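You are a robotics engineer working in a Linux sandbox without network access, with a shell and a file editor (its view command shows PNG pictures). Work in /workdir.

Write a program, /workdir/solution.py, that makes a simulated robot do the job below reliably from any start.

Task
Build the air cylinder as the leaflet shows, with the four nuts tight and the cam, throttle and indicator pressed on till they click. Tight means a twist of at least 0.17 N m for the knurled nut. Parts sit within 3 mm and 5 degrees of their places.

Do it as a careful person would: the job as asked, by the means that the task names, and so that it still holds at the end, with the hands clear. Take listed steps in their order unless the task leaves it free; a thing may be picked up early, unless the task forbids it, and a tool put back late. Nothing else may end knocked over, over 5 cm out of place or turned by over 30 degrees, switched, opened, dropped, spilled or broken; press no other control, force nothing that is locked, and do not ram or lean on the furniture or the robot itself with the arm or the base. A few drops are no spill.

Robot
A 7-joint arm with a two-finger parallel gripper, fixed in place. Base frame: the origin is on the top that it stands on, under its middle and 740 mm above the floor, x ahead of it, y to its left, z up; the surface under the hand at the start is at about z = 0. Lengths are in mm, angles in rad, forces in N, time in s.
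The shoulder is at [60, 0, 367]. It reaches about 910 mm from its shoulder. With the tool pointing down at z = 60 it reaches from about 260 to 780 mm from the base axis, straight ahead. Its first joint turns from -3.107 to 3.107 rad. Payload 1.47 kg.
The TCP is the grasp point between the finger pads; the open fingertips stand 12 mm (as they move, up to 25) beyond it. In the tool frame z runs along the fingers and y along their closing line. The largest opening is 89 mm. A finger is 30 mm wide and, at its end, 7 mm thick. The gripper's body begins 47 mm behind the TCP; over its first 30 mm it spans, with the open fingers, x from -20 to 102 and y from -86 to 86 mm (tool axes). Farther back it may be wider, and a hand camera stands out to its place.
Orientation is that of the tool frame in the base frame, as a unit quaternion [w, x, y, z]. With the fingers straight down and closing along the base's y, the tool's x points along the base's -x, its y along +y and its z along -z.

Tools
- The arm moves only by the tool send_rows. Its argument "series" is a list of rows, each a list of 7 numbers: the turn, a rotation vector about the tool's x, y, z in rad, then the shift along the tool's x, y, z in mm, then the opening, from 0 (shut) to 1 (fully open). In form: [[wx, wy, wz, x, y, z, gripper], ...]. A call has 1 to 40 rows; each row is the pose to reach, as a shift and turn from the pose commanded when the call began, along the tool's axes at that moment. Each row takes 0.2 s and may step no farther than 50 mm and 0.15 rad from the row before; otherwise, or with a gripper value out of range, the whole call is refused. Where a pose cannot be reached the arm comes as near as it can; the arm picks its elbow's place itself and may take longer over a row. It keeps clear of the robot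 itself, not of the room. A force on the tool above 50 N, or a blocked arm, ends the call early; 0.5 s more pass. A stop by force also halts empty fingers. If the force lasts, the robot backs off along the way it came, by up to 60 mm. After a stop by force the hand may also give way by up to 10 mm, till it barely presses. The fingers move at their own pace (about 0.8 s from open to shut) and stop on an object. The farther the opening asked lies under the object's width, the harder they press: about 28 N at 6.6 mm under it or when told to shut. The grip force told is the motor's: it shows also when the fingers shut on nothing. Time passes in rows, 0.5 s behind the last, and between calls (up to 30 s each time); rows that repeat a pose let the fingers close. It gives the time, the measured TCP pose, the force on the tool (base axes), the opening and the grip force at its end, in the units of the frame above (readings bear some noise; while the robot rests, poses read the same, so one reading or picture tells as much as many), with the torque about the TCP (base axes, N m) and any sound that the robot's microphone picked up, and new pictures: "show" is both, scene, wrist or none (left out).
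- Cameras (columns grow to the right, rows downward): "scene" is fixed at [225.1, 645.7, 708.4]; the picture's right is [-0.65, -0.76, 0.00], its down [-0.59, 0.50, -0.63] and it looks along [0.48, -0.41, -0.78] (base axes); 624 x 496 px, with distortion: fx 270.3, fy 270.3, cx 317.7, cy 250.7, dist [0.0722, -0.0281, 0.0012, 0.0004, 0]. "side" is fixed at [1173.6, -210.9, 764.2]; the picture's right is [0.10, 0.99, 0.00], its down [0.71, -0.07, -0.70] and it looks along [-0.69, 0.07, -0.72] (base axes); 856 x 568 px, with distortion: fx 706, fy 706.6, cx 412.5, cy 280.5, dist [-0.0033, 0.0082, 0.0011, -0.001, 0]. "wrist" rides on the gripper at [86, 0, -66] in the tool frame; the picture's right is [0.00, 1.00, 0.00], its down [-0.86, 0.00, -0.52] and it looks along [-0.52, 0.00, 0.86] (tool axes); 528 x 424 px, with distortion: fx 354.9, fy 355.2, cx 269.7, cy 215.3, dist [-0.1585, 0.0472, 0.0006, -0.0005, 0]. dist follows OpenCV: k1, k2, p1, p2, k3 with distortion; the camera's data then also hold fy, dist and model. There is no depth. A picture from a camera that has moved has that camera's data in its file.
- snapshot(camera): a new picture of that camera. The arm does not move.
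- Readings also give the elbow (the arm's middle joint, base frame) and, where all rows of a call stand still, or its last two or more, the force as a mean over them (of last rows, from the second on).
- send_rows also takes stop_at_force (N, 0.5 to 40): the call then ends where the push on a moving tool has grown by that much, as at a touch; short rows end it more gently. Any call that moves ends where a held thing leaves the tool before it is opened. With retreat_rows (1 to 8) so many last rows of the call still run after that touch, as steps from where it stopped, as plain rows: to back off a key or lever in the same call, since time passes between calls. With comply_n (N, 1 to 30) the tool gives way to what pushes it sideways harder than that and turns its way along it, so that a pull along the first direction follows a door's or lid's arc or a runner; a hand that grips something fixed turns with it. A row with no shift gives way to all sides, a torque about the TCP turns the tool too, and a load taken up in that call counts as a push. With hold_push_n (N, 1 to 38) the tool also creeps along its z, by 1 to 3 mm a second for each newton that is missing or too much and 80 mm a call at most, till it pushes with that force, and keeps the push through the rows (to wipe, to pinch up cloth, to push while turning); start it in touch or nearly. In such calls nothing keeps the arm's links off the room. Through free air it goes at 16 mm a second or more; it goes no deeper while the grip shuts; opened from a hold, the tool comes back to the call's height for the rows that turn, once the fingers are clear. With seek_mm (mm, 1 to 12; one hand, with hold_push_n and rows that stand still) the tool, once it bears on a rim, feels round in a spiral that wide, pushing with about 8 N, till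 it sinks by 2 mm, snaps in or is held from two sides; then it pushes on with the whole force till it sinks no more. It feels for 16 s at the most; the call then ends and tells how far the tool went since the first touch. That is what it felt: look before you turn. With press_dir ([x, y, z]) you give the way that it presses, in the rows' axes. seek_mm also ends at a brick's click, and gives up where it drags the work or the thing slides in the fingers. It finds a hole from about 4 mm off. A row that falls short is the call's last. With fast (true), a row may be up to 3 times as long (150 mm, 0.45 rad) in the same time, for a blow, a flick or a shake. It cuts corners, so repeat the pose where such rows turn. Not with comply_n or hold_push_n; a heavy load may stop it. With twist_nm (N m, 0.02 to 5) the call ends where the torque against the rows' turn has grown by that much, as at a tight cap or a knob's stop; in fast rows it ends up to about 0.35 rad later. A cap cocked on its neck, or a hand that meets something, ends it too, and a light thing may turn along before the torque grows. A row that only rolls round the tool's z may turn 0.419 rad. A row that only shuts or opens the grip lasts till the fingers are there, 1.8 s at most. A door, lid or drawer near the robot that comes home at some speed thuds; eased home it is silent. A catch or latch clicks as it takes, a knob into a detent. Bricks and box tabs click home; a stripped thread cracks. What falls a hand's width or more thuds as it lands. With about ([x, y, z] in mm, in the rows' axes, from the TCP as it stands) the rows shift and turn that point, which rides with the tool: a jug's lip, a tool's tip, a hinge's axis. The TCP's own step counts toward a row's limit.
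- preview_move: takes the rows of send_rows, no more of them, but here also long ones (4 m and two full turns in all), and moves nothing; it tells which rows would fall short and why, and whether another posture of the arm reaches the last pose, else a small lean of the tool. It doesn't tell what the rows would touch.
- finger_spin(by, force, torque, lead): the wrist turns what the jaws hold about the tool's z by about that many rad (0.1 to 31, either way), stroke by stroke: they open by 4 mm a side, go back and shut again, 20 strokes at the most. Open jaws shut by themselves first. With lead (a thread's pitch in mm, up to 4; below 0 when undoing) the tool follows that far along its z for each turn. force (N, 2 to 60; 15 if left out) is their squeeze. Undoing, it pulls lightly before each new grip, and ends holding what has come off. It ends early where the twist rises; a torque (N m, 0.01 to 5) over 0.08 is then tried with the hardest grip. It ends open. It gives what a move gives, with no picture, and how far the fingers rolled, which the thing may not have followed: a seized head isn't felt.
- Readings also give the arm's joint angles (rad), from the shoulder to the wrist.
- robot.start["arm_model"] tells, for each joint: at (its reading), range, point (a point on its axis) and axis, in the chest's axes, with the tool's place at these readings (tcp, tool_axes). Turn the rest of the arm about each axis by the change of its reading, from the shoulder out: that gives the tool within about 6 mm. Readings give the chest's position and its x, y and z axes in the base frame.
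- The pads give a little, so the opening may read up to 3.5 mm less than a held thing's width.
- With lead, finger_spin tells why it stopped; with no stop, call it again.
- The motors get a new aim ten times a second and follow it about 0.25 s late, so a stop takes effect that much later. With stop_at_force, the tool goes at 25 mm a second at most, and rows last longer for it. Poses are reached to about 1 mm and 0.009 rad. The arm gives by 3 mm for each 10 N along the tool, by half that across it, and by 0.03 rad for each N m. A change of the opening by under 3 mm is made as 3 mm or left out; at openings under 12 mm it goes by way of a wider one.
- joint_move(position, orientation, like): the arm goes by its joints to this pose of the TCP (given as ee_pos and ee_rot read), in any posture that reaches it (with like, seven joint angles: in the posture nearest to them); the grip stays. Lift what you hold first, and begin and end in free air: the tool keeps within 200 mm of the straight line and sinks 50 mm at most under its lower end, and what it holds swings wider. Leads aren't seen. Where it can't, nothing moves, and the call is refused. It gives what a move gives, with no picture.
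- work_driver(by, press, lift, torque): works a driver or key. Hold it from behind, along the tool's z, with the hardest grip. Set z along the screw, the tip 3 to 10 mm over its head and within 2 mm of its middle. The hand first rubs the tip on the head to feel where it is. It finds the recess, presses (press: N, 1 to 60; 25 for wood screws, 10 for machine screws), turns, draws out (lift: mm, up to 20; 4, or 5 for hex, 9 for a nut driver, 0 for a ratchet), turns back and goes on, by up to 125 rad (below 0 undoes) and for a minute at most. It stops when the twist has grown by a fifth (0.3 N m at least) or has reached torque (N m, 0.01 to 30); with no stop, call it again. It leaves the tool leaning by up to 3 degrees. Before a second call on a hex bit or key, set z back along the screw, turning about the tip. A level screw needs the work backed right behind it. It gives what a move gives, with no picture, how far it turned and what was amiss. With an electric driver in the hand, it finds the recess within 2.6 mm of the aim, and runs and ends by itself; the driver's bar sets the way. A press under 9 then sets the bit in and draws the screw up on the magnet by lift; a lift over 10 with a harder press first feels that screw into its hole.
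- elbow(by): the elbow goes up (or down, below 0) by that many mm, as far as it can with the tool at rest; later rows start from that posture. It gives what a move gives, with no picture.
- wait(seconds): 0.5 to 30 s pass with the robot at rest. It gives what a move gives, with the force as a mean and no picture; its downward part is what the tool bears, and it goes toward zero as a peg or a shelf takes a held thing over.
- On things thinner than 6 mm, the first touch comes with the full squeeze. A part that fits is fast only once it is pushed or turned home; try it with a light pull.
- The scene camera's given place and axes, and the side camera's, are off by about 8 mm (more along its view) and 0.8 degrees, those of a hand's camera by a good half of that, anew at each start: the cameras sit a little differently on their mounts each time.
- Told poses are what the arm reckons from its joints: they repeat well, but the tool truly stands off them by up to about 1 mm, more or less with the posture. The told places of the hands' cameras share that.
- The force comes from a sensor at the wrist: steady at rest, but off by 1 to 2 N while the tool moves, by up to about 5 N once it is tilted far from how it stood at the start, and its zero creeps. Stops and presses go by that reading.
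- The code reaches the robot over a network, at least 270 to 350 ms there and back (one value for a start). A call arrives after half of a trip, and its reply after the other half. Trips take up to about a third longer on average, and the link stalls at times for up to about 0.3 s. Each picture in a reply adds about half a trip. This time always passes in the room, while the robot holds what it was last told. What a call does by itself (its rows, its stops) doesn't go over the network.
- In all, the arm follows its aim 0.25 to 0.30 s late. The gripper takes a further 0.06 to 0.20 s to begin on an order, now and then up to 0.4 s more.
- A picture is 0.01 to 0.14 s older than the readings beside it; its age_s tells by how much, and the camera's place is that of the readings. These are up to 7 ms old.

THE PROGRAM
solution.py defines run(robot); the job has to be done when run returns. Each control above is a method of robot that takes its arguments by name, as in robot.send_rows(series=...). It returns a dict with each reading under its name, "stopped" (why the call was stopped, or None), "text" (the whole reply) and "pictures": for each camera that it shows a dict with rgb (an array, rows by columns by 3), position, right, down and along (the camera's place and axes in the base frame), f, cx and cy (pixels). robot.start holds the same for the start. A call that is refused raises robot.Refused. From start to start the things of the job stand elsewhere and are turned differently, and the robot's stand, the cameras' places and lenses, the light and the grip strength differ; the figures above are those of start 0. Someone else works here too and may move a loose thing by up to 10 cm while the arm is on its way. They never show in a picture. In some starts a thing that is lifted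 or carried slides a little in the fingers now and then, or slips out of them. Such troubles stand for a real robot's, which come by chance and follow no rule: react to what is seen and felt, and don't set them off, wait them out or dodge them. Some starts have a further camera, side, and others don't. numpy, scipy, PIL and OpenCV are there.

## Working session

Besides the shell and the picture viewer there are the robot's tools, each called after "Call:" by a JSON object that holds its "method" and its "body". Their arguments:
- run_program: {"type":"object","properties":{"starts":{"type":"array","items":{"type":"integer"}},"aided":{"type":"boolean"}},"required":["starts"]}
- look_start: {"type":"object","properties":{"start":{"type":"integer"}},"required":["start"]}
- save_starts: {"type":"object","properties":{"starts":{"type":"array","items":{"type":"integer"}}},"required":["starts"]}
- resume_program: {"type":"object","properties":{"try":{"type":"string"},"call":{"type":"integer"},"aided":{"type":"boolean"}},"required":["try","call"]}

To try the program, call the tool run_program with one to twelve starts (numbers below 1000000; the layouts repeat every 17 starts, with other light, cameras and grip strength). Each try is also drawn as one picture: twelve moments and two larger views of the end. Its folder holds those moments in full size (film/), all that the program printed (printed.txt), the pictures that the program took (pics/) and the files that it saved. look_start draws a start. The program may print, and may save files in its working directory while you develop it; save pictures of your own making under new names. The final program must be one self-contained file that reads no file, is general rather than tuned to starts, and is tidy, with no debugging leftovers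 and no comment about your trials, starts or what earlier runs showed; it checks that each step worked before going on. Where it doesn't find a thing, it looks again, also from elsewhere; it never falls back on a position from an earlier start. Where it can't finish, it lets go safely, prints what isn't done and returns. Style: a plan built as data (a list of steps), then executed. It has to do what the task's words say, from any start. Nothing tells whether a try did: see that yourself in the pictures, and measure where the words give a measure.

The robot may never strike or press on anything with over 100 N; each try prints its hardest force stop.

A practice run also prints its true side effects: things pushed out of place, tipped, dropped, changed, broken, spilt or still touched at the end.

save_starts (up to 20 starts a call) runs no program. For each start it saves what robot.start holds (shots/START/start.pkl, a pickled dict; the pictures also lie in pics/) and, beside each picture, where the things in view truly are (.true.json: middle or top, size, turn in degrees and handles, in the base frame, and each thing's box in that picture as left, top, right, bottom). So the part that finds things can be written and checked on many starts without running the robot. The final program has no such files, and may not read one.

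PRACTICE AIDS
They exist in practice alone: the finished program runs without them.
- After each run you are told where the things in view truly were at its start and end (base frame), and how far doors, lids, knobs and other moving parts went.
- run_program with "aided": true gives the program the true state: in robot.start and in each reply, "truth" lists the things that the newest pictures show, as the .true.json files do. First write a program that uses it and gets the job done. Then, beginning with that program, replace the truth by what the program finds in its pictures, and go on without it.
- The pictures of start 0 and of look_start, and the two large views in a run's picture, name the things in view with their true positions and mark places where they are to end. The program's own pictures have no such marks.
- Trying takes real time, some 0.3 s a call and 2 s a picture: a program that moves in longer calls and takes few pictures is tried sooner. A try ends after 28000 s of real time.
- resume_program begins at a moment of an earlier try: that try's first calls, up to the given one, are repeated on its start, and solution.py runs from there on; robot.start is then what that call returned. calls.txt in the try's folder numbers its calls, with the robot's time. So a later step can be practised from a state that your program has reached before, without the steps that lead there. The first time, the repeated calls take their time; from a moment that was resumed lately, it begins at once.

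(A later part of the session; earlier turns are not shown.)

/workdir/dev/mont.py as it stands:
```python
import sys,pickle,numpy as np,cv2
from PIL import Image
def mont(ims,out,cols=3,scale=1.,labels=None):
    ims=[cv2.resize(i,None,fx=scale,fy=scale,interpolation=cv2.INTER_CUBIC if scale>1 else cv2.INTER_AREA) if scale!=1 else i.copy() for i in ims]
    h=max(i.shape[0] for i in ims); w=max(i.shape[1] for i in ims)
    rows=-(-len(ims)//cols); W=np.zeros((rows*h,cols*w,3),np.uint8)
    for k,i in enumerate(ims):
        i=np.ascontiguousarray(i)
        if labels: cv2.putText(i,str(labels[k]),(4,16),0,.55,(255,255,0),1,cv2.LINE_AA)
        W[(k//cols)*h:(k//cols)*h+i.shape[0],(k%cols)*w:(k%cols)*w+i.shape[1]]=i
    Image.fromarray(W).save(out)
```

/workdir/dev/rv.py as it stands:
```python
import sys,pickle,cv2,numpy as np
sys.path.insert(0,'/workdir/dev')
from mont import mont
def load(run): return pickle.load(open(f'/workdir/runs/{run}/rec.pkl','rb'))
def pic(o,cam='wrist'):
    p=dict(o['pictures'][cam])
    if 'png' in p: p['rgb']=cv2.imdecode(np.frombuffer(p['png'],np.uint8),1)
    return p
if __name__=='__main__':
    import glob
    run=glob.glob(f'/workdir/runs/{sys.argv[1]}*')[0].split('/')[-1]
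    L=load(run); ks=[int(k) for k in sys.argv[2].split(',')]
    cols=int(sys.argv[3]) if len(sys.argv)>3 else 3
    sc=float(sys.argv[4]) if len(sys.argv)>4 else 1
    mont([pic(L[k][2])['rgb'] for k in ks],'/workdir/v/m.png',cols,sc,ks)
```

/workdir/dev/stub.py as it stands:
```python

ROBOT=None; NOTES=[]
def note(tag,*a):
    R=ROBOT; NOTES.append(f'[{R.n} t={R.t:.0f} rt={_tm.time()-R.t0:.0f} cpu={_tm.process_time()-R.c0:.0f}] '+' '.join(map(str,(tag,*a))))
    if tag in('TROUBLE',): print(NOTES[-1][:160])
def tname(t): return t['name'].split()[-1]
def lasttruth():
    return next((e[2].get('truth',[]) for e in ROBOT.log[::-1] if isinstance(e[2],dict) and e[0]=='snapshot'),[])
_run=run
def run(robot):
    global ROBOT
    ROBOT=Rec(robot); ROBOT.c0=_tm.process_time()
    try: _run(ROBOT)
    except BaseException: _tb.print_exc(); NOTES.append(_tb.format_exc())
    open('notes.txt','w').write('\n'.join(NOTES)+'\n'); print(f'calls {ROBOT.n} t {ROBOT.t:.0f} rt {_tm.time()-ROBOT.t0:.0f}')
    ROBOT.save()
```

```bash
cd /workdir; for s in 119 120 124 126 128 133; do echo == $s; grep -E "\] (OFFSET|probe|seek|TROUBLE|DONE|pressed|touch|not taken|examined)" runs/019_start$s/notes.txt | sed 's/ rt=[0-9]* cpu=[0-9]*//' | cut -c1-230; done
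```

```text
== 119
[28 t=55] DONE survey: table None
[55 t=134] OFFSET [ 2.03 -0.9   0.  ]
[57 t=138] probe [-1.18  0.04 30.3 ] [ 0.  -0.9  0.6]
[60 t=142] DONE set in: barrel None
[72 t=161] OFFSET [0.23 2.11 0.  ]
[74 t=165] probe [-0.25  0.05 99.9 ] [-0.1  0.6  0.1]
[75 t=172] seek [-0.35 -0.87 35.1 ] [0.  0.3 0.1] stopped in row 5: it sank and bears again, or is held from two sides; the commanded pose is now the measured one
[78 t=176] DONE set in: piston None
[90 t=201] OFFSET [2.12 2.1  0.  ]
[92 t=205] probe [-28.52  27.92 126.41] [-0.2  0.1  0.4]
[93 t=210] seek [-30.38  25.26 120.01] [ 0.2 -0.2  0.3] stopped in row 5: it sank and bears again, or is held from two sides; the commanded pose is now the measured one
[102 t=224] DONE x nut: nut None
[115 t=251] OFFSET [-0.25 -2.38  0.  ]
[117 t=255] probe [ -0.14   0.27 161.8 ] [-0.1  0.1 -0.1]
[118 t=272] seek [ -2.1    0.07 161.59] [-0.5  0.2  7.1] 
[121 t=275] OFFSET [-1.65  2.16  0.  ]
[123 t=279] probe [  0.62  -0.22 161.54] [-0.2  0.2  0.2]
[124 t=296] seek [ -2.15  -6.57 162.25] [-0.9 -0.3  7.1] 
[127 t=299] OFFSET [ 0.84 -1.86  0.  ]
[129 t=302] probe [ -0.04  -0.17 161.32] [-0.4  0.   0.5]
[130 t=320] seek [ -1.91  -6.3  162.14] [-0.8 -0.1  7.7] 
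[131 t=321] TROUBLE the cam does not go in
[151 t=362] OFFSET [-0.77  2.34  0.  ]
[153 t=366] probe [ -0.15   0.3  163.3 ] [-0.4  0.   0.2]
[154 t=384] seek [ -1.43   0.44 163.4 ] [-1.5  0.7  8.2] 
[157 t=386] OFFSET [ 1.24 -2.66  0.  ]
[159 t=390] probe [  0.43  -0.74 163.2 ] [-0.2  0.2 -0.2]
[160 t=407] seek [ -2.07  -5.91 164.  ] [-1.3 -0.5  8.2] 
[163 t=410] OFFSET [0.89 1.96 0.  ]
[165 t=413] probe [  1.01  -1.1  163.3 ] [-0.2 -0.3  0.4]
[166 t=416] seek [ -1.28  -1.48 154.6 ] [-0.2  0.3  1.3] stopped in row 5: it sank and bears again, or is held from two sides; the commanded pose is now the measured one
[170 t=423] touch 1.1413601349978535 [-0.5  0.2  0.6]
[171 t=429] pressed 0.5413601349978592 [-0.5  0.  -0.3] 1
[174 t=431] DONE press on: cam None
[186 t=460] OFFSET [-0.13  2.6   0.  ]
[188 t=464] probe [-22.21 -62.77  35.01] [-0.2  0.1 -0.3]
[193 t=482] touch 1.1413601349978535 [0.1 0.7 0.5]
[194 t=486] pressed 0.5413601349978592 [-0.2  0.1  0.1] 1
[197 t=489] DONE press on: throttle None
[209 t=514] OFFSET [-0.32 -2.08  0.  ]
[211 t=518] probe [ 21.55 -62.76  46.1 ] [-0.1  0.8  0.2]
[212 t=531] seek [ 22.18 -56.45  31.18] [-1.   0.3  1.9] stopped in row 5: it sank and bears again, or is held from two sides; the commanded pose is now the measured one
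[217 t=550] touch 1.241360134997862 [ 0.   0.5 -0.3]
[218 t=555] pressed -0.15863986500214367 [-0.8  1.   2.1] 1
[221 t=558] DONE press on: indicator None
== 120
[27 t=53] DONE survey: table None
[40 t=100] OFFSET [0.64 2.86 0.  ]
[42 t=104] probe [-0.79 -2.4  30.6 ] [0.4 0.9 0.9]
[45 t=108] DONE set in: barrel None
[57 t=130] OFFSET [-2.25  0.43  0.  ]
[59 t=140] probe [ 0.3  -0.03 34.7 ] [-0.9  0.1  2.5]
[62 t=144] DONE set in: piston None
[74 t=168] OFFSET [-1.82 -0.95  0.  ]
[76 t=171] probe [-27.99  28.09 126.4 ] [ 0.4 -0.1  0.4]
[77 t=176] seek [-25.56  28.81 120.2 ] [0.4 0.  0.8] stopped in row 5: it sank and bears again, or is held from two sides; the commanded pose is now the measured one
[86 t=192] DONE x nut: nut None
[99 t=221] OFFSET [-2.08  1.69  0.  ]
[101 t=224] probe [  0.31  -0.38 162.2 ] [-0.1  0.1  0.5]
[102 t=228] seek [ -1.03  -1.74 154.1 ] [-0.2 -0.2  0.9] stopped in row 5: it sank and bears again, or is held from two sides; the commanded pose is now the measured one
[106 t=235] touch 0.7413601349978478 [ 0.3 -0.4  0.5]
[107 t=241] pressed -0.2586398650021522 [0.3 0.  0. ] 1
[110 t=244] DONE press on: cam None
[122 t=270] OFFSET [-1.65  1.89  0.  ]
[124 t=273] probe [-21.77 -61.84  44.5 ] [-0.2 -0.7  0.2]
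[125 t=277] seek [-20.25 -61.06  35.03] [ 0. -1.  1.] stopped in row 5: it sank and bears again, or is held from two sides; the commanded pose is now the measured one
[129 t=291] touch 0.44136013499786486 [ 0.1 -0.4  0.2]
[130 t=295] pressed -0.6586398650021437 [ 0.  -0.5  0.7] 1
[133 t=298] DONE press on: throttle None
[146 t=330] OFFSET [1.56 1.99 0.  ]
[148 t=334] probe [ 21.25 -61.73  46.31] [1.2 0.1 1.2]
[149 t=338] seek [ 19.35 -63.69  33.35] [0.5 0.2 2.1] stopped in row 5: it sank and bears again, or is held from two sides; the commanded pose is now the measured one
[154 t=361] touch 0.8413601349978563 [ 0.2 -0.3  0.5]
[155 t=365] pressed -0.758639865002138 [-1.  -1.3  2.7] 1
[158 t=368] DONE press on: indicator None
== 124
[27 t=54] DONE survey: table None
[54 t=133] OFFSET [ 1.61 -2.31  0.  ]
[56 t=137] probe [ 0.22 -0.17 34.5 ] [ 0.  -0.1 -0.5]
[57 t=152] seek [-0.66  8.12 31.6 ] [-2.4 -9.6  9.4] 
[59 t=157] TROUBLE the arm did not get there: it fell short
[64 t=162] DONE set in: barrel None
[77 t=186] OFFSET [0.04 1.98 0.  ]
[79 t=196] probe [ 0.35 -0.38 35.  ] [0.4 0.  0.4]
[82 t=200] DONE set in: piston None
[95 t=226] OFFSET [-1.26 -2.12  0.  ]
[97 t=229] probe [-28.03  27.13 126.4 ] [ 0.  -0.1  0.4]
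[98 t=236] seek [-26.95  29.82 119.8 ] [ 0.  -0.6  0.2] stopped in row 5: it sank and bears again, or is held from two sides; the commanded pose is now the measured one
[107 t=252] DONE x nut: nut None
[119 t=277] OFFSET [2.61 0.69 0.  ]
[121 t=281] probe [  0.01  -0.59 162.8 ] [0.3 0.2 0.5]
[122 t=298] seek [ -0.44  -3.43 163.1 ] [-1.   0.5  7.5] 
[125 t=301] OFFSET [ 1.17 -1.78  0.  ]
[127 t=305] probe [ -0.39   1.07 162.9 ] [0.1 0.  0.4]
[128 t=322] seek [ -2.9   -6.69 163.7 ] [-0.4  0.7  9.3] 
[131 t=326] OFFSET [-0.25  2.7   0.  ]
[133 t=329] probe [ -0.21   0.77 162.9 ] [-0.1  0.2  0.3]
[134 t=347] seek [ -2.51  -4.68 163.5 ] [0.  0.8 6.8] 
[135 t=348] TROUBLE the cam does not go in
[154 t=386] OFFSET [ 2.11 -1.27  0.  ]
[156 t=390] probe [  0.02  -0.41 163.  ] [0.4 0.2 0.3]
[157 t=407] seek [ -0.32  -1.66 162.9 ] [0.1 0.9 7.3] 
[160 t=410] OFFSET [ 1.56 -2.18  0.  ]
[162 t=414] probe [ -0.78   0.75 161.3 ] [ 0.2 -0.2  0.5]
[163 t=432] seek [  2.53   3.43 154.3 ] [-0.2 -1.7  8.8] 
[167 t=440] touch 1.6413601349978535 [ 0.5 -0.2  0.7]
[168 t=444] pressed 0.8413601349978705 [-0.3 -0.2  1.1] 1
[171 t=447] DONE press on: cam None
[184 t=477] OFFSET [-0.21 -2.41  0.  ]
[186 t=481] probe [-22.08 -61.79  45.25] [0.3 0.4 0.9]
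[187 t=484] seek [-21.96 -60.27  33.51] [0.6 0.  1.3] stopped in row 5: it sank and bears again, or is held from two sides; the commanded pose is now the measured one
[191 t=501] touch 1.6413601349978535 [-0.1 -0.2  0.6]
[192 t=505] pressed 0.34136013499785633 [-0.5 -0.1  1.6] 1
[195 t=508] DONE press on: throttle None
[222 t=571] OFFSET [-0.66 -1.35  0.  ]
[224 t=575] probe [ 22.38 -62.49  47.07] [0.3 0.4 0.6]
[225 t=579] seek [ 23.41 -61.25  35.  ] [0.3 0.6 3. ] stopped in row 5: it sank and bears again, or is held from two sides; the commanded pose is now the measured one
[229 t=594] touch 1.5413601349978592 [ 0.1 -0.4  0.8]
[230 t=598] pressed 0.34136013499785633 [ 0.4 -0.1  1.3] 1
[233 t=600] DONE press on: indicator None
== 126
[29 t=57] DONE survey: table None
[42 t=110] OFFSET [2.   0.42 0.  ]
[44 t=114] probe [-1.12 -0.05 30.2 ] [ 0.5 -0.3  0.9]
[47 t=118] DONE set in: barrel None
[60 t=140] OFFSET [1.52 2.27 0.  ]
[62 t=144] probe [-0.39  0.61 97.8 ] [-0.1 -0.2  0.3]
[63 t=155] seek [-3.36 -2.98 32.9 ] [-0.1  0.2  0.6] stopped in row 5: it sank and bears again, or is held from two sides; the commanded pose is now the measured one
[66 t=159] DONE set in: piston None
[79 t=186] OFFSET [1.84 1.97 0.  ]
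[81 t=189] probe [-28.58  28.   126.12] [ 0.  -0.2  0.5]
[82 t=194] seek [-29.68  25.65 119.91] [ 0.5 -0.4  0.7] stopped in row 5: it sank and bears again, or is held from two sides; the commanded pose is now the measured one
[91 t=210] DONE x nut: nut None
[117 t=265] OFFSET [-1.05 -1.8   0.  ]
[119 t=268] probe [  0.27  -0.33 163.  ] [0.1 0.  0.2]
[120 t=286] seek [ -1.73   0.24 163.2 ] [0.6 0.6 6.4] 
[123 t=289] OFFSET [-1.47 -1.71  0.  ]
[125 t=292] probe [  0.53   0.23 162.  ] [-0.3  0.   1. ]
[126 t=310] seek [ -2.23  -5.3  154.7 ] [-1.4 -0.1  9.1] 
[130 t=319] touch 1.5413601349978592 [0.  0.  0.6]
[131 t=323] pressed 0.44136013499786486 [ 0.1 -0.1  0.5] 1
[134 t=326] DONE press on: cam None
[146 t=354] OFFSET [-1.13 -1.22  0.  ]
[148 t=358] probe [-22.37 -61.65  45.55] [-0.6  1.6  0.4]
[149 t=377] seek [-18.92 -61.05  33.22] [ 4.6 -1.7  6.9] 
[154 t=398] touch 1.4413601349978649 [-0.3 -0.1  0.9]
[155 t=402] pressed 0.34136013499785633 [-1.2  0.5  2.3] 1
[160 t=408] DONE press on: throttle None
[173 t=438] OFFSET [1.32 1.75 0.  ]
[175 t=442] probe [ 21.19 -61.93  45.66] [-0.1  0.1 -0.6]
[176 t=460] seek [ 21.62 -62.55  34.32] [-10.3   3.7   8.5] 
[181 t=482] touch 1.5413601349978592 [ 0.  -0.3  1.1]
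[182 t=485] pressed 0.44136013499786486 [-0.7 -0.2  2.3] 1
[185 t=489] DONE press on: indicator None
== 128
[44 t=89] DONE survey: table None
[72 t=183] OFFSET [1.54 0.33 0.  ]
[74 t=187] probe [-0.64 -0.73 30.8 ] [-0.1 -0.7  0.5]
[77 t=191] DONE set in: barrel None
[90 t=215] OFFSET [ 1.78 -2.03  0.  ]
[92 t=226] probe [-0.83  0.03 35.  ] [-0.6 -0.7  0.4]
[95 t=229] DONE set in: piston None
[108 t=255] OFFSET [0.54 1.94 0.  ]
[110 t=260] probe [-28.14  27.15 120.3 ] [ 0.5 -0.3  0.4]
[115 t=267] DONE x nut: nut None
[127 t=294] OFFSET [-1.36 -0.97  0.  ]
[129 t=298] probe [ -0.63  -0.73 163.1 ] [-0.1 -0.3  0.4]
[130 t=316] seek [ -2.14  -2.5  163.4 ] [-1.   0.4  9.1] 
[133 t=318] OFFSET [ 2.23 -0.11  0.  ]
[135 t=322] probe [  0.     0.43 163.04] [ 0.2 -0.6  0.3]
[136 t=340] seek [  0.35  -6.1  154.54] [-1.1 -1.   9. ] 
[140 t=349] touch 1.5413601349978876 [-0.1 -0.4  0.7]
[141 t=354] pressed 0.6413601349978819 [ 0.1 -0.5  0.6] 1
[144 t=357] DONE press on: cam None
[157 t=388] OFFSET [-1.23  1.55  0.  ]
[159 t=392] probe [-21.95 -62.41  40.28] [ 0.6  0.6 -0.3]
[160 t=402] seek [-21.46 -61.58  32.63] [1.1 0.3 0.5] stopped in row 5: it sank and bears again, or is held from two sides; the commanded pose is now the measured one
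[164 t=418] touch 0.5413601349978876 [ 0.2 -0.3  0.2]
[165 t=422] pressed 0.5413601349978876 [0.1 0.  1.7] 1
[168 t=425] DONE press on: throttle None
[180 t=452] OFFSET [-2.33 -1.44  0.  ]
[182 t=456] probe [ 22.1  -62.26  47.3 ] [0.2 0.1 0.6]
[183 t=461] seek [ 23.78 -59.4   34.37] [0.1 0.3 1.4] stopped in row 5: it sank and bears again, or is held from two sides; the commanded pose is now the measured one
[188 t=479] touch 1.3413601349978705 [ 0.3 -0.7  0.5]
[189 t=483] pressed 0.24136013499787623 [-0.5 -0.3  2.8] 1
[192 t=486] DONE press on: indicator None
== 133
[27 t=54] DONE survey: table None
[40 t=103] OFFSET [-1.73 -0.06  0.  ]
[42 t=107] probe [ 0.41  0.07 30.7 ] [ 0.  -0.7 -0.3]
[45 t=111] DONE set in: barrel None
[71 t=182] OFFSET [-2.1  -0.68  0.  ]
[73 t=186] probe [ -1.39  -0.94 100.01] [-0.4 -0.9  0.2]
[74 t=192] seek [ 1.81  1.33 35.01] [-0.1 -1.1  0.3] stopped in row 5: it sank and bears again, or is held from two sides; the commanded pose is now the measured one
[77 t=196] DONE set in: piston None
[89 t=221] OFFSET [-0.33  1.89  0.  ]
[91 t=225] probe [-28.15  28.16 126.5 ] [ 0.1 -0.9 -0.3]
[92 t=230] seek [-27.    26.37 119.7 ] [ 0.1 -0.4 -0.3] stopped in row 5: it sank and bears again, or is held from two sides; the commanded pose is now the measured one
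[101 t=245] DONE x nut: nut None
[114 t=274] OFFSET [ 0.3  -2.43  0.  ]
[116 t=278] probe [ -0.27  -0.14 163.1 ] [ 0.1 -0.5  0. ]
[117 t=295] seek [ -1.65  -0.16 163.1 ] [-0.5 -0.2  6.7] 
[120 t=298] OFFSET [0.11 1.5  0.  ]
[122 t=302] probe [  0.48  -0.07 162.1 ] [ 0.3 -0.2 -0.6]
[123 t=320] seek [ -6.18   1.14 154.9 ] [-1.1 -0.5  7.8] 
[127 t=328] touch 1.1413601349978535 [-0.1 -1.   0.8]
[128 t=333] pressed 0.44136013499786486 [ 0.4 -0.3  0. ] 1
[131 t=336] DONE press on: cam None
[143 t=361] OFFSET [2.75 0.54 0.  ]
[145 t=364] probe [-22.08 -62.29  48.26] [-0.5 -0.5 -0.1]
[146 t=371] seek [-26.01 -59.24  35.18] [-0.6 -2.1  1.8] stopped in row 5: it sank and bears again, or is held from two sides; the commanded pose is now the measured one
[151 t=391] touch 1.241360134997862 [-0.2 -0.7  0. ]
[152 t=395] pressed 0.04136013499785918 [-0.3 -0.8  0.7] 1
[155 t=398] DONE press on: throttle None
[178 t=452] examined indicator [390.16 179.17   8.  ] (np.float64(0.9728936585052704), np.float64(0.8144059570892549), 0.5169754028320312, 1) [(array([390.13, 179.58,   8.  ]), 1.5707963267948966, (np.float64(1.0708227152807412), 
[191 t=486] OFFSET [1.78 2.29 0.  ]
[193 t=490] probe [ 21.4  -62.37  45.78] [-1.  -0.8 -0.2]
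[194 t=494] seek [ 19.45 -64.    33.1 ] [-0.6 -0.4  1.9] stopped in row 5: it sank and bears again, or is held from two sides; the commanded pose is now the measured one
[199 t=514] touch 0.9413601349978649 [-0.2 -0.7  0. ]
[200 t=518] pressed -0.05863986500213514 [-1.4 -1.2  1.9] 1
[203 t=522] DONE press on: indicator None
```

```bash
cd /workdir && grep -hE "\] (fixtures|leaflet|calib)" runs/019_start*/notes.txt | cut -c1-250; echo; grep -hE "\] (spot|base|held|seated)" runs/019_start126/notes.txt | cut -c1-200 | tail -22; cat /tmp/a.txt | cut -c1-260
```

```text
[18 t=35 rt=27 cpu=2] leaflet 1.5845704078674316 Fit(x=array([4.6 , 2.08, 0.02]), match=0.677050336736257, count=357)
[18 t=35 rt=29 cpu=2] fixtures 0.8209366216892149
[28 t=55 rt=50 cpu=5] calib 5 Fit(x=array([ 0.22,  0.32, -1.08, -0.  ,  0.  ,  0.  ,  4.58, -3.34,  0.  ]), match=0.707231292688201, count=4191)
[17 t=33 rt=22 cpu=2] leaflet 1.4934887886047363 Fit(x=array([31.55,  0.55,  0.  ]), match=0.3783013330747003, count=584)
[17 t=33 rt=22 cpu=2] fixtures 0.8176946443785366
[27 t=53 rt=37 cpu=4] calib 5 Fit(x=array([-0.06, -3.62,  5.79,  0.01,  0.  , -0.  ,  8.07,  4.32,  0.01]), match=0.662509179268674, count=4197)
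[17 t=34 rt=24 cpu=2] leaflet 1.6038764715194702 Fit(x=array([6.77, 1.67, 0.02]), match=0.4763830815992391, count=269)
[17 t=34 rt=25 cpu=2] fixtures 0.8230264879993556
[27 t=54 rt=45 cpu=6] calib 5 Fit(x=array([-0.16,  0.42,  2.84,  0.  ,  0.  ,  0.01,  1.87,  0.02, -0.01]), match=0.7124430429713757, count=4463)
[19 t=38 rt=30 cpu=2] leaflet 1.6760913133621216 Fit(x=array([10.49,  5.88, -0.  ]), match=0.6855418125045634, count=214)
[19 t=38 rt=32 cpu=2] fixtures 0.7816847436945178
[29 t=57 rt=53 cpu=5] calib 5 Fit(x=array([-1.03, -2.08, -6.54,  0.  ,  0.01,  0.  , -0.72, -8.72,  0.  ]), match=0.7027112059531626, count=4569)
[19 t=38 rt=26 cpu=2] leaflet 1.6955602169036865 Fit(x=array([12.65,  2.79, -0.  ]), match=0.7564895753938008, count=369)
[19 t=38 rt=26 cpu=2] fixtures 0
[34 t=70 rt=51 cpu=4] leaflet 1.7018975019454956 Fit(x=array([12.5 ,  2.78, -0.  ]), match=0.7462335984654888, count=642)
[34 t=70 rt=51 cpu=5] fixtures 0.7061898614053672
[44 t=89 rt=72 cpu=7] calib 5 Fit(x=array([ 2.07, -0.76,  3.76,  0.  ,  0.  , -0.01,  1.03, -5.08,  0.02]), match=0.6143435812562581, count=6991)
[17 t=35 rt=23 cpu=2] leaflet 1.6565786600112915 Fit(x=array([11.06,  3.68,  0.01]), match=0.3967299003667648, count=573)
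[17 t=35 rt=24 cpu=2] fixtures 0.7904590425037202
[27 t=54 rt=45 cpu=5] calib 5 Fit(x=array([ 1.74,  2.53, -5.47,  0.  , -0.  , -0.  ,  2.26,  5.15,  0.  ]), match=0.627824563165554, count=4531)

[100 t=230 rt=202 cpu=30] held Fit(x=array([-0.03, -0.3 ,  0.05, -0.  ]), match=0.44765514217010915, count=73) [0.45, 0.14, 0.13]
[107 t=244 rt=211 cpu=31] spot cam [0.06 0.06 0.  ] 0.75 0.9055837563451776
[110 t=253 rt=214 cpu=31] spot cam [ 0.23  0.02 -0.  ] 0.56 0.928
[114 t=258 rt=218 cpu=31] held Fit(x=array([-0.04, -0.31,  0.03, -0.02]), match=0.5110460917154948, count=72) [0.51, 0.18, 0.23]
[117 t=265 rt=222 cpu=31] held Fit(x=array([-0.04, -0.09,  0.36, -0.01]), match=0.4802694320678711, count=72) [0.48, 0.22, 0.26]
[117 t=265 rt=222 cpu=31] base Fit(x=array([ 0.2 ,  0.16, -0.  ]), match=0.6863284409858226, count=367)
[123 t=289 rt=245 cpu=31] held Fit(x=array([-0.02,  0.04, -0.03, -0.03]), match=0.47043948703342015, count=72) [0.47, 0.23, 0.21]
[123 t=289 rt=245 cpu=31] base Fit(x=array([1.11, 1.61, 0.  ]), match=0.6641767324645662, count=366)
[134 t=326 rt=282 cpu=31] seated cam Fit(x=array([ 0.53,  0.31, -0.55]), match=0.5052075213696583, count=83)
[136 t=329 rt=285 cpu=32] spot throttle [-0.11  0.1  -0.  ] 0.64 0.8717161016949152
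[139 t=338 rt=289 cpu=32] spot throttle [ 0.32 -0.03 -0.  ] 0.52 0.9153145623727563
[143 t=344 rt=293 cpu=32] held Fit(x=array([ 0.  , -0.28,  0.38,  0.02]), match=0.5736720411083366, count=79) [0.57, 0.35, 0.25]
[146 t=354 rt=301 cpu=32] held Fit(x=array([ 0.02, -0.04,  0.3 ,  0.01]), match=0.7038561503092448, count=78) [0.7, 0.35, 0.33]
[146 t=354 rt=301 cpu=32] base Fit(x=array([-0.49, -0.42,  0.  ]), match=0.7324519182116257, count=193)
[158 t=405 rt=337 cpu=32] seated throttle Fit(x=array([ 0.57,  1.  , -0.5 ]), match=0.3502391256937167, count=82)
[160 t=408 rt=339 cpu=32] seated throttle Fit(x=array([-0.17,  2.06,  0.89]), match=0.6555555555555556, count=90)
[163 t=414 rt=342 cpu=33] spot indicator [ 1.43 -0.82 -0.  ] 0.63 0.8137381330827494
[166 t=424 rt=347 cpu=33] spot indicator [-0.34  0.33 -0.  ] 0.51 0.7649040135170705
[170 t=429 rt=351 cpu=33] held Fit(x=array([ 0.01, -0.14,  1.88, -0.04]), match=0.5898781179267669, count=107) [0.57, 0.59, 0.56]
[173 t=438 rt=357 cpu=33] held Fit(x=array([-0.01,  0.28,  0.04, -0.04]), match=0.6546681484329366, count=107) [0.65, 0.32, 0.14]
[173 t=438 rt=357 cpu=33] base Fit(x=array([1.74, 0.96, 0.01]), match=0.5132480465988228, count=221)
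[185 t=489 rt=395 cpu=33] seated indicator Fit(x=array([-0.63, -0.1 ,  0.1 ]), match=0.4630106145685369, count=99)
--- 0
   barrel (0) [r788 psi0.0 p23 w47 e0 -> r436 psi-0.5 p22 0.8s] [r440 psi0.0 p0 w47 e0 -> r558 psi-0.1 p0 0.1s]
   piston (98.3) [r414 psi-2.0 p-15 w10 e0 -> r417 psi-2.0 p83 0.2s] [r410 psi0.0 p0 w10 e0 -> r558 psi-0.1 p0 0.1s]
   sleeve (90) [r545 psi0.5 p0 w20 e0 -> r531 psi0.5 p0 3.7s] [r541 psi-2.1 p60 w20 e0 -> r549 psi0.0 p-30 1.0s] [r530 psi0.0 p0 w20 e0 -> r558 psi-0.1 p0 0.1s]
   spring (90) [r539 psi-0.4 p52 w36 e0 -> r566 psi1.0 p-38 0.3s] [r560 psi0.0 p0 w36 e0 -> r558 psi-0.1 p0 0.1s]
   cap (90) [r760 psi0.6 p22 w76 e0 -> r622 psi2.0 p22 3.8s] [r619 psi-1.1 p75 w76 e0 -> r621 psi0.0 p-15 0.3s] [r620 psi0.0 p0 w76 e0 -> r558 psi-0.1 p0 0.1s]
   nut (180) FAIL at [451. -58.   8.] r396 tilt 3.14 (0.6s)
   nut (90) [r346 psi-1.7 p60 w22 e0 -> r428 psi0.0 p-30 0.5s] [r410 psi0.0 p0 w22 e0 -> r534 psi-0.2 p0 0.1s]
   nut (90) [r368 psi-2.0 p60 w22 e0 -> r428 psi0.0 p-30 0.7s] [r410 psi0.0 p0 w22 e0 -> r528 psi-0.0 p0 0.1s]
   nut (90) [r258 psi1.1 p0 w22 e0 -> r409 psi-1.0 p0 7.3s] [r403 psi-1.3 p60 w22 e0 -> r428 psi0.0 p-30 1.0s] [r410 psi-0.0 p0 w22 e0 -> r589 psi-0.1 p0 0.1s]
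   bush (180) FAIL at [ 539. -571.   12.] r745 tilt 3.14 (0.3s)
   cam (180) FAIL at [ 211. -163.   12.] r222 tilt 3.14 (6.3s)
   indicator (90) [r406 psi-1.9 p60 w16 e0 -> r551 psi1.3 p-30 0.1s]
--- 1
   barrel (90) [r622 psi0.4 p45 w47 e0 -> r621 psi-1.5 p-45 0.3s] [r620 psi0.0 p0 w47 e0 -> r530 psi-0.5 p0 0.1s]
```

```bash
cd /workdir && pgrep -af tplan; tail -n +14 /tmp/a.txt | cut -c1-260; python dev/rv.py 019_start128 7,9,11,13,15,17,19 4 0.8
```

```text
--- 1
   barrel (90) [r622 psi0.4 p45 w47 e0 -> r621 psi-1.5 p-45 0.3s] [r620 psi0.0 p0 w47 e0 -> r530 psi-0.5 p0 0.1s]
```

View /workdir/v/m.png

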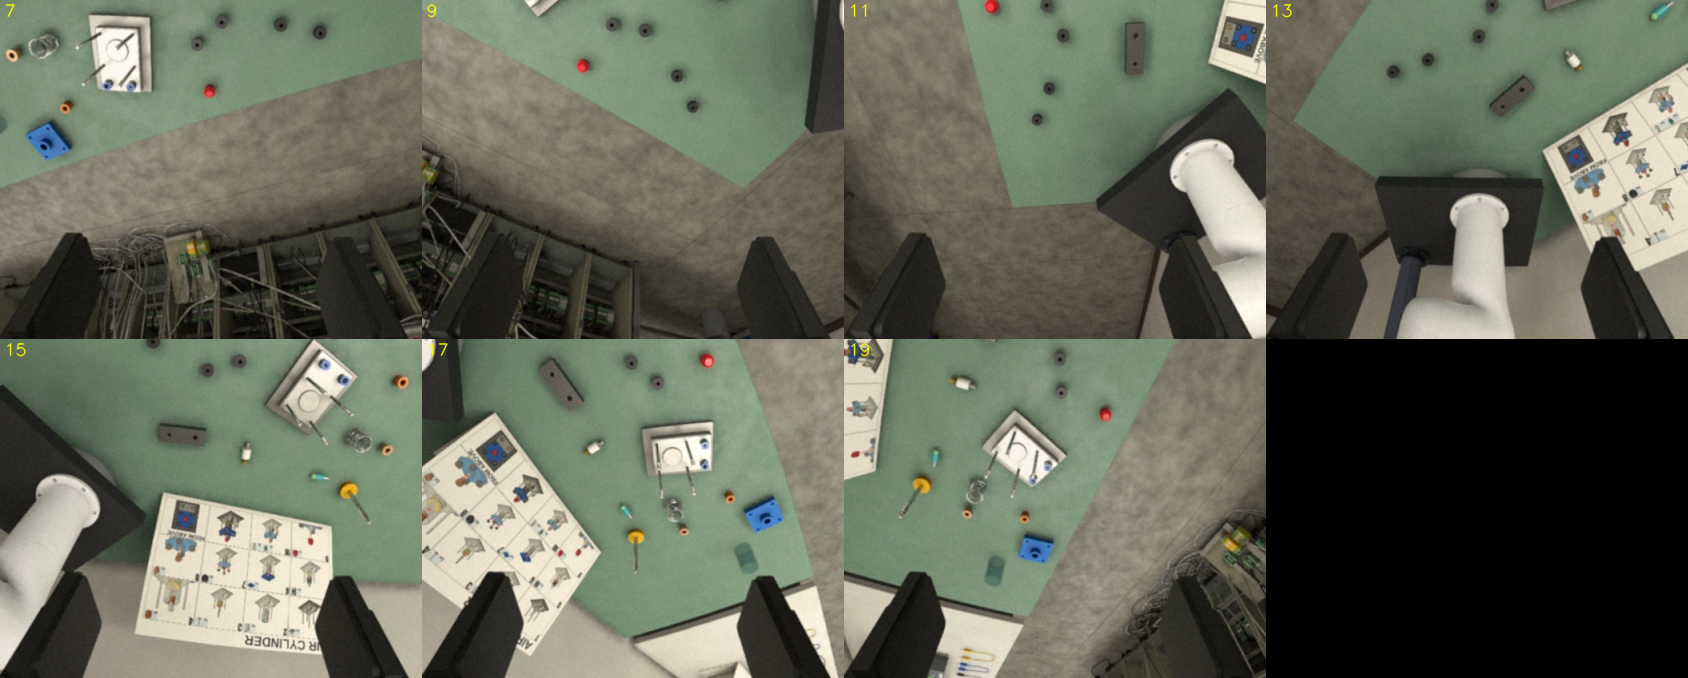

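```bash
kill 5126 2>/dev/null; ps aux | grep python | head; cd /workdir; ls; wc -l src/*; cat mk.sh
```

```text
agent     5126 88.9  0.0      0     0 ?        R    13:21   9:38 [python3.13]
agent     5445  0.0  0.0   4320  2640 ?        S    13:32   0:00 grep python
cache
dev
mk.sh
pics
runs
shots
solution.py
src
src_018
start0
tab.py
v
  117 src/p1_geom.py
  176 src/p2_shape.py
  176 src/p3_view.py
  259 src/p4_find.py
  143 src/p5_arm.py
  290 src/p6_plan.py
  197 src/p7_look.py
  367 src/p8_job.py
 1725 total
#!/bin/sh
# dev build: sources + recorder + extras;   "final": sources without DEV lines
if [ "$1" = final ]; then cat src/p[1-8]*.py | grep -v '# DEV$' > /tmp/sol.py
else cat src/p[1-8]*.py dev/h_rec.py dev/stub.py "$@" > /tmp/sol.py; fi
cp /tmp/sol.py solution.py; python -c "import solution"
```

```bash
cd /workdir; cat src/p1_geom.py src/p2_shape.py
```

```text
"""Builds the air cylinder of the leaflet, guided by the wrist camera and the force sensor.

Lengths are in mm, angles in rad, forces in N and twists in N m. A pose is a 4 x 4 matrix in the
robot's base frame. A part's own frame has its origin in the middle of its foot and z along its axis.
"""
import contextlib
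import functools
import itertools
import math
from dataclasses import dataclass, field, replace

import cv2
import numpy as np
from scipy.optimize import least_squares
from scipy.spatial.transform import Rotation

# ---------------------------------------------------------------- poses

UP = np.array([0.0, 0.0, 1.0])
QUARTER = math.pi / 2


def unit(v):
    v = np.asarray(v, float)
    return v / np.linalg.norm(v)


def wrap(angle):
    return (angle + math.pi) % math.tau - math.pi


def heading(v):
    return math.atan2(v[1], v[0])


def toward(angle):
    return np.array([math.cos(angle), math.sin(angle), 0.0])


def apart(a, b):
    """The level distance between two points."""
    return math.hypot(a[0] - b[0], a[1] - b[1])


def frame(at=(0, 0, 0), turn=(0, 0, 0)):
    """A pose from a place and a rotation vector or matrix."""
    pose = np.eye(4)
    turn = np.array(turn, float)
    pose[:3, :3] = turn if turn.ndim == 2 else cv2.Rodrigues(turn)[0]
    pose[:3, 3] = at
    return pose


def twist(x):
    return frame(x[:3], x[3:6])


def planar(x, y, yaw=0.0, z=0.0):
    return frame((x, y, z), (0, 0, yaw))


def flat(pose):
    """The pose on the table that is nearest to a pose."""
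    return planar(*pose[:2, 3], heading(pose[:3, 0]))


def inverse(pose):
    back = pose[:3, :3].T
    return frame(-back @ pose[:3, 3], back)


def apply(pose, points):
    return np.asarray(points, float) @ pose[:3, :3].T + pose[:3, 3]


def rotvec(pose):
    return Rotation.from_matrix(pose[:3, :3]).as_rotvec()


def squared_up(columns):
    return Rotation.from_matrix(np.column_stack(columns)).as_matrix()


def shifted(pose, by):
    return frame(by) @ pose


def raised(pose, by):
    return shifted(pose, UP * by)


def blend(a, b, share):
    step = inverse(a) @ b
    return a @ frame(step[:3, 3] * share, rotvec(step) * share)


def alike(a, b, shift=15, turn=0.25):
    step = inverse(a) @ b
    return np.linalg.norm(step[:3, 3]) < shift and np.linalg.norm(rotvec(step)) < turn


def tilt_of(pose):
    return math.acos(np.clip(pose[2, 2], -1, 1))


def hand_pose(at, yaw, pitch=0.0):
    """Fingers down, camera side towards yaw; a positive pitch raises the camera side."""
    x = toward(yaw) * math.cos(pitch) + UP * math.sin(pitch)
    z = toward(yaw) * math.sin(pitch) - UP * math.cos(pitch)
    return frame(at, np.column_stack([x, np.cross(z, x), z]))


def yaw_and_pitch(pose):
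    yaw = heading(pose[:3, 1]) + QUARTER
    return wrap(yaw), math.atan2(pose[:3, 2] @ toward(yaw), -pose[2, 2])


# ---------------------------------------------------------------- shapes

def circle(x, y, z, r, count):
    a = np.linspace(0, math.tau, count, endpoint=False)
    return np.c_[x + r * np.cos(a), y + r * np.sin(a), z + 0 * a]


class Shape:
    """The edges of a thing that show in pictures, and the solids that it is made of."""

    def __init__(self, rings=(), walls=(), lines=(), cylinders=(), boxes=()):
        self.cylinders = np.reshape(cylinders, (-1, 5)).astype(float)  # x, y, z0, z1, r
        self.boxes = np.reshape(boxes, (-1, 3, 2)).astype(float)       # low and high of x, y, z
        self.hulls = [np.vstack([circle(x, y, z, r, 16) for z in (z0, z1)]) for x, y, z0, z1, r in self.cylinders]
        self.hulls += [np.array(list(itertools.product(*box))) for box in self.boxes]
        self.corners = np.vstack(self.hulls)
        points, tangents = [np.zeros((0, 3))], [np.zeros((0, 3))]
        for x, y, z, r in rings:
            points.append(circle(x, y, z, r, int(10 + 2 * r)))
            tangents.append(np.cross(UP, points[-1] - (x, y, z)) / r)
        for a, b in np.array(list(lines), float):
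            count = int(3 + min(np.linalg.norm(b - a) / 5, 25))
            points.append(np.linspace(a, b, count + 2)[1:-1])
            tangents.append(np.tile(unit(b - a), (count, 1)))
        levels = [(x, y, z, r, side) for x, y, z0, z1, r in walls for side in (-1, 1)
                  for z in np.linspace(z0, z1, int(5 + (z1 - z0) / 6))[1:-1]]
        self.levels = np.reshape(levels, (-1, 5))
        self.points = np.vstack(points)
        self.tangents = np.vstack(tangents + [np.tile(UP, (len(levels), 1))])

    def edges(self, eye):
        """Points on the edges, with the outlines of round walls as seen from eye."""
        x, y, z, r, side = self.levels.T
        dx, dy = eye[0] - x, eye[1] - y
        a = np.arctan2(dy, dx) + side * np.arccos(r / np.maximum(np.hypot(dx, dy), r))
        return np.vstack([self.points, np.c_[x + r * np.cos(a), y + r * np.sin(a), z]])

    def hides(self, eye, points, grow):
        """Which points lie behind the solids, these grown by a margin."""
        ray = points - eye
        ray[np.abs(ray) < 1e-9] = 1e-9
        hidden = np.zeros(len(points), bool)
        for x, y, z0, z1, r in self.cylinders:
            off = eye[:2] - (x, y)
            a, b = (ray[:, :2] ** 2).sum(1), ray[:, :2] @ off
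            root = np.sqrt(np.maximum(b * b - a * (off @ off - (r + grow) ** 2), 0))
            ends = (np.array([[z0 - grow], [z1 + grow]]) - eye[2]) / ray[:, 2]
            hidden |= (np.maximum(np.maximum((-b - root) / a, ends.min(0)), 0)
                       < np.minimum(np.minimum((root - b) / a, ends.max(0)), 1))
        for box in self.boxes:
            ends = ((box + (-grow, grow)).T - eye)[:, None] / ray
            hidden |= np.maximum(ends.min(0).max(1), 0) < np.minimum(ends.max(0).min(1), 1)
        return hidden


def rectangle(x0, x1, y0, y1, z):
    corners = [(x0, y0, z), (x1, y0, z), (x1, y1, z), (x0, y1, z)]
    return list(zip(corners, corners[1:] + corners[:1]))


def turned(steps, rings=()):
    """A turned part from its steps (z0, z1, radius) and further rings (z, radius)."""
    rings = [(z, r) for z0, z1, r in steps for z in (z0, z1)] + list(rings)
    steps = [(0, 0, *step) for step in steps]
    return Shape(rings=[(0, 0, z, r) for z, r in rings], walls=steps, cylinders=steps)


# In the frame of the cylinder's base, z is the cylinder's axis and the ports lie towards -y.
AXIS = (0, 0)
RODS = [(-28, 28), (28, -28), (28, 28), (-28, -28)]
THROTTLE_PORT, INDICATOR_PORT = (-22, -62), (22, -62)
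PORTS = [THROTTLE_PORT, INDICATOR_PORT]
BLOCK_TOP, PORT_TOP, ROD_TOP = 29, 46, 126

BASE = Shape(
    rings=[(*port, PORT_TOP, 8) for port in PORTS] + [(*rod, ROD_TOP, 2.2) for rod in RODS]
    + [(*THROTTLE_PORT, PORT_TOP, 4.8), (*INDICATOR_PORT, PORT_TOP, 3.8), (*AXIS, 32.6, 19.3)],
    walls=[(*rod, BLOCK_TOP, 113, 2.7) for rod in RODS] + [(*port, BLOCK_TOP, 41, 8.5) for port in PORTS],
    lines=rectangle(-54.5, 54.5, -84.5, 54.5, 7.6) + rectangle(-38, 38, -78, 38, 27.8),
    cylinders=[(*rod, BLOCK_TOP, ROD_TOP, 2.8) for rod in RODS]
    + [(*port, BLOCK_TOP, PORT_TOP, 8) for port in PORTS] + [(*AXIS, BLOCK_TOP, 32.6, 19.3)],
    boxes=[(-54.5, 54.5, -84.5, 54.5, 0, 7.6), (-38, 38, -78, 38, 7.6, 27.8)])

CAP = Shape(
    rings=[(*AXIS, 35, 14), (*AXIS, 35, 8.3), (*AXIS, 19, 14)] + [(*rod, 19, 3.65) for rod in RODS],
    walls=[(*AXIS, 19, 35, 14)],
    lines=rectangle(-38, 38, -38, 38, 5) + rectangle(-38, 38, -38, 38, 19),
    cylinders=[(*AXIS, 19, 35, 14), (*AXIS, 0, 5, 19.5)], boxes=[(-38, 38, -38, 38, 5, 19)])

HOLDER = Shape(lines=rectangle(-45, 45, -16, 16, 18) + rectangle(-45, 45, -16, 16, 0),
               boxes=[(-45, 45, -16, 16, 0, 18)])

# The leaflet stands on its x axis and leans back along y, towards the wall.
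LEAFLET = Shape(boxes=[(-212, 212, 15 * k, 195, 0, 30 * (k + 1)) for k in range(9)])
SHEET = Shape(lines=itertools.pairwise([(-210, 133, 265), (-210, 0, 1), (0, 0, 1), (210, 0, 1), (210, 133, 265), (-210, 133, 265)]),
              boxes=[(-200, 200, 140, 190, 0, 2)])
WALL = Shape(boxes=[(-1500, 1500, 0, 900, 0, 900)])

# The robot stands on a plate that overhangs a round pedestal.
PEDESTAL = Shape(cylinders=[(0, 0, 0, 70, 112), (60, 0, 100, 370, 62)])
PLATE = Shape(boxes=[(-135, 135, -140, 220, 68, 100)])


@dataclass(frozen=True)
class Grip:
    station: float          # the place on the part's axis that comes between the pads
    width: float


@dataclass(frozen=True)
class Kind:
    shape: Shape
    height: float
    colours: tuple          # of the shape's solids; it is first looked for by the first
    tilts: tuple = (0,)     # the tilts of its axis at which it can rest, in degrees
    grips: tuple = ()
    tips: float = None      # where the fingertips are when it is set in place from straight above
    count: int = 1

    def resting(self, at, yaw, tilt):
        """Its pose when it rests on the level of at, with its middle above at and leaning towards yaw."""
        pose = planar(0, 0, yaw) @ frame(turn=(0, tilt, 0))
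        x, y, _ = apply(pose, UP * self.height / 2)
        return shifted(pose, np.subtract(at, (x, y, apply(pose, self.shape.corners)[:, 2].min())))


KINDS = {
    "holder": Kind(HOLDER, 18, ("grey",)),
    "cap": Kind(CAP, 35, ("blue",) * 3, (0, 180, 90), (Grip(14, 76), Grip(31, 28)), 8),
    "piston": Kind(turned([(0, 16, 19.5), (16, 118, 5), (118, 126.7, 3.4)]), 128, ("yellow", None, None), (0, 98.3),
                   (Grip(50, 10), Grip(75, 10), Grip(105, 10)), 92),
    "cam": Kind(turned([(0, 14, 11), (14, 23, 6)]), 23, ("red",) * 2, (0, 180, 90), (Grip(9, 22), Grip(15, 22)), 3),
    "sleeve": Kind(turned([(0, 20, 10)], [(20, 5.7)]), 20, ("orange",), (0, 90), (Grip(11, 20), Grip(16, 20)), 7),
    "barrel": Kind(turned([(0, 70, 23.5)], [(70, 20)]), 70, ("glass",), (0, 90), (Grip(40, 47), Grip(55, 47)), 48),
    "indicator": Kind(turned([(13.2, 33.4, 8), (0, 13.2, 2.9), (33.4, 36.7, 6.5)], [(41, 2.3)]), 41,
                      ("teal", "grey", None), (90,), (Grip(27, 16),)),
    "throttle": Kind(turned([(13.5, 35.4, 8.55), (0, 13.5, 4), (40.7, 48, 5.9)]), 48, ("grey", "grey", "brass"), (90,),
                     (Grip(28, 17),)),
    "bush": Kind(turned([(14, 24, 11), (0, 14, 7.85)], [(24, 5.5)]), 24, ("bronze",) * 2, (0, 180, 77, 90),
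                 (Grip(19, 22),), 14),
    "spring": Kind(turned([(1, 42, 17.6)], [(42, 15.6)]), 43, ("grey",), (0, 90), (Grip(24, 36),), 26),
    "nut": Kind(turned([(5.2, 17, 10.9), (0, 5.2, 6.3)], [(17, 3.5)]), 17, ("dark",) * 2, (0, 180, 47, 90),
                (Grip(11, 22), Grip(16, 22)), 7, count=4),
}

MAX_GAP = 88.9


def fingertips(gap):
    """How far the fingertips stand beyond the TCP; the jaws swing on 55 mm links."""
    return math.sqrt(55 ** 2 - (gap / 2 - 9) ** 2) - 29.8


def finger_boxes(gap, tip):
    layers = [(16, 7, 0, 40), (11, 13, 6, 45), (14, 19, 38, 55), (10, 44, 52, 80)]
    return [(-wide, wide, *sorted((side * gap / 2, side * (gap / 2 + thick))), tip - top, tip - foot)
            for wide, thick, foot, top in layers for side in (-1, 1)]


@functools.cache
def hand_points(gap, shut_to=None):
    """Points on the hand and its camera; with shut_to the fingers are as long as they get in shutting."""
    boxes = finger_boxes(gap, fingertips(gap if shut_to is None else shut_to)) + [
        (-22, 22, -55, 55, -77, -47), (-31, 31, -55, 55, -120, -77), (-41, 41, -50, 50, -160, -120),
        (-57, -30, -22, 22, -128, -78), (68, 117, -28, 28, -110, -55), (35, 80, -10, 10, -138, -95),
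        (-46, 46, -46, 46, -295, -160)]
    points = []
    for box in np.reshape(boxes, (-1, 3, 2)).astype(float):
        grid = np.array(list(itertools.product(*(np.linspace(a, b, int((b - a) / 8) + 2) for a, b in box))))
        points.append(grid[np.isin(grid[:, 0], box[0]) | (grid[:, 2] == box[2, 1])])
    return np.vstack(points)


EMPTY_HAND = np.vstack([hand_points(gap) for gap in (0, 45, MAX_GAP)])
```

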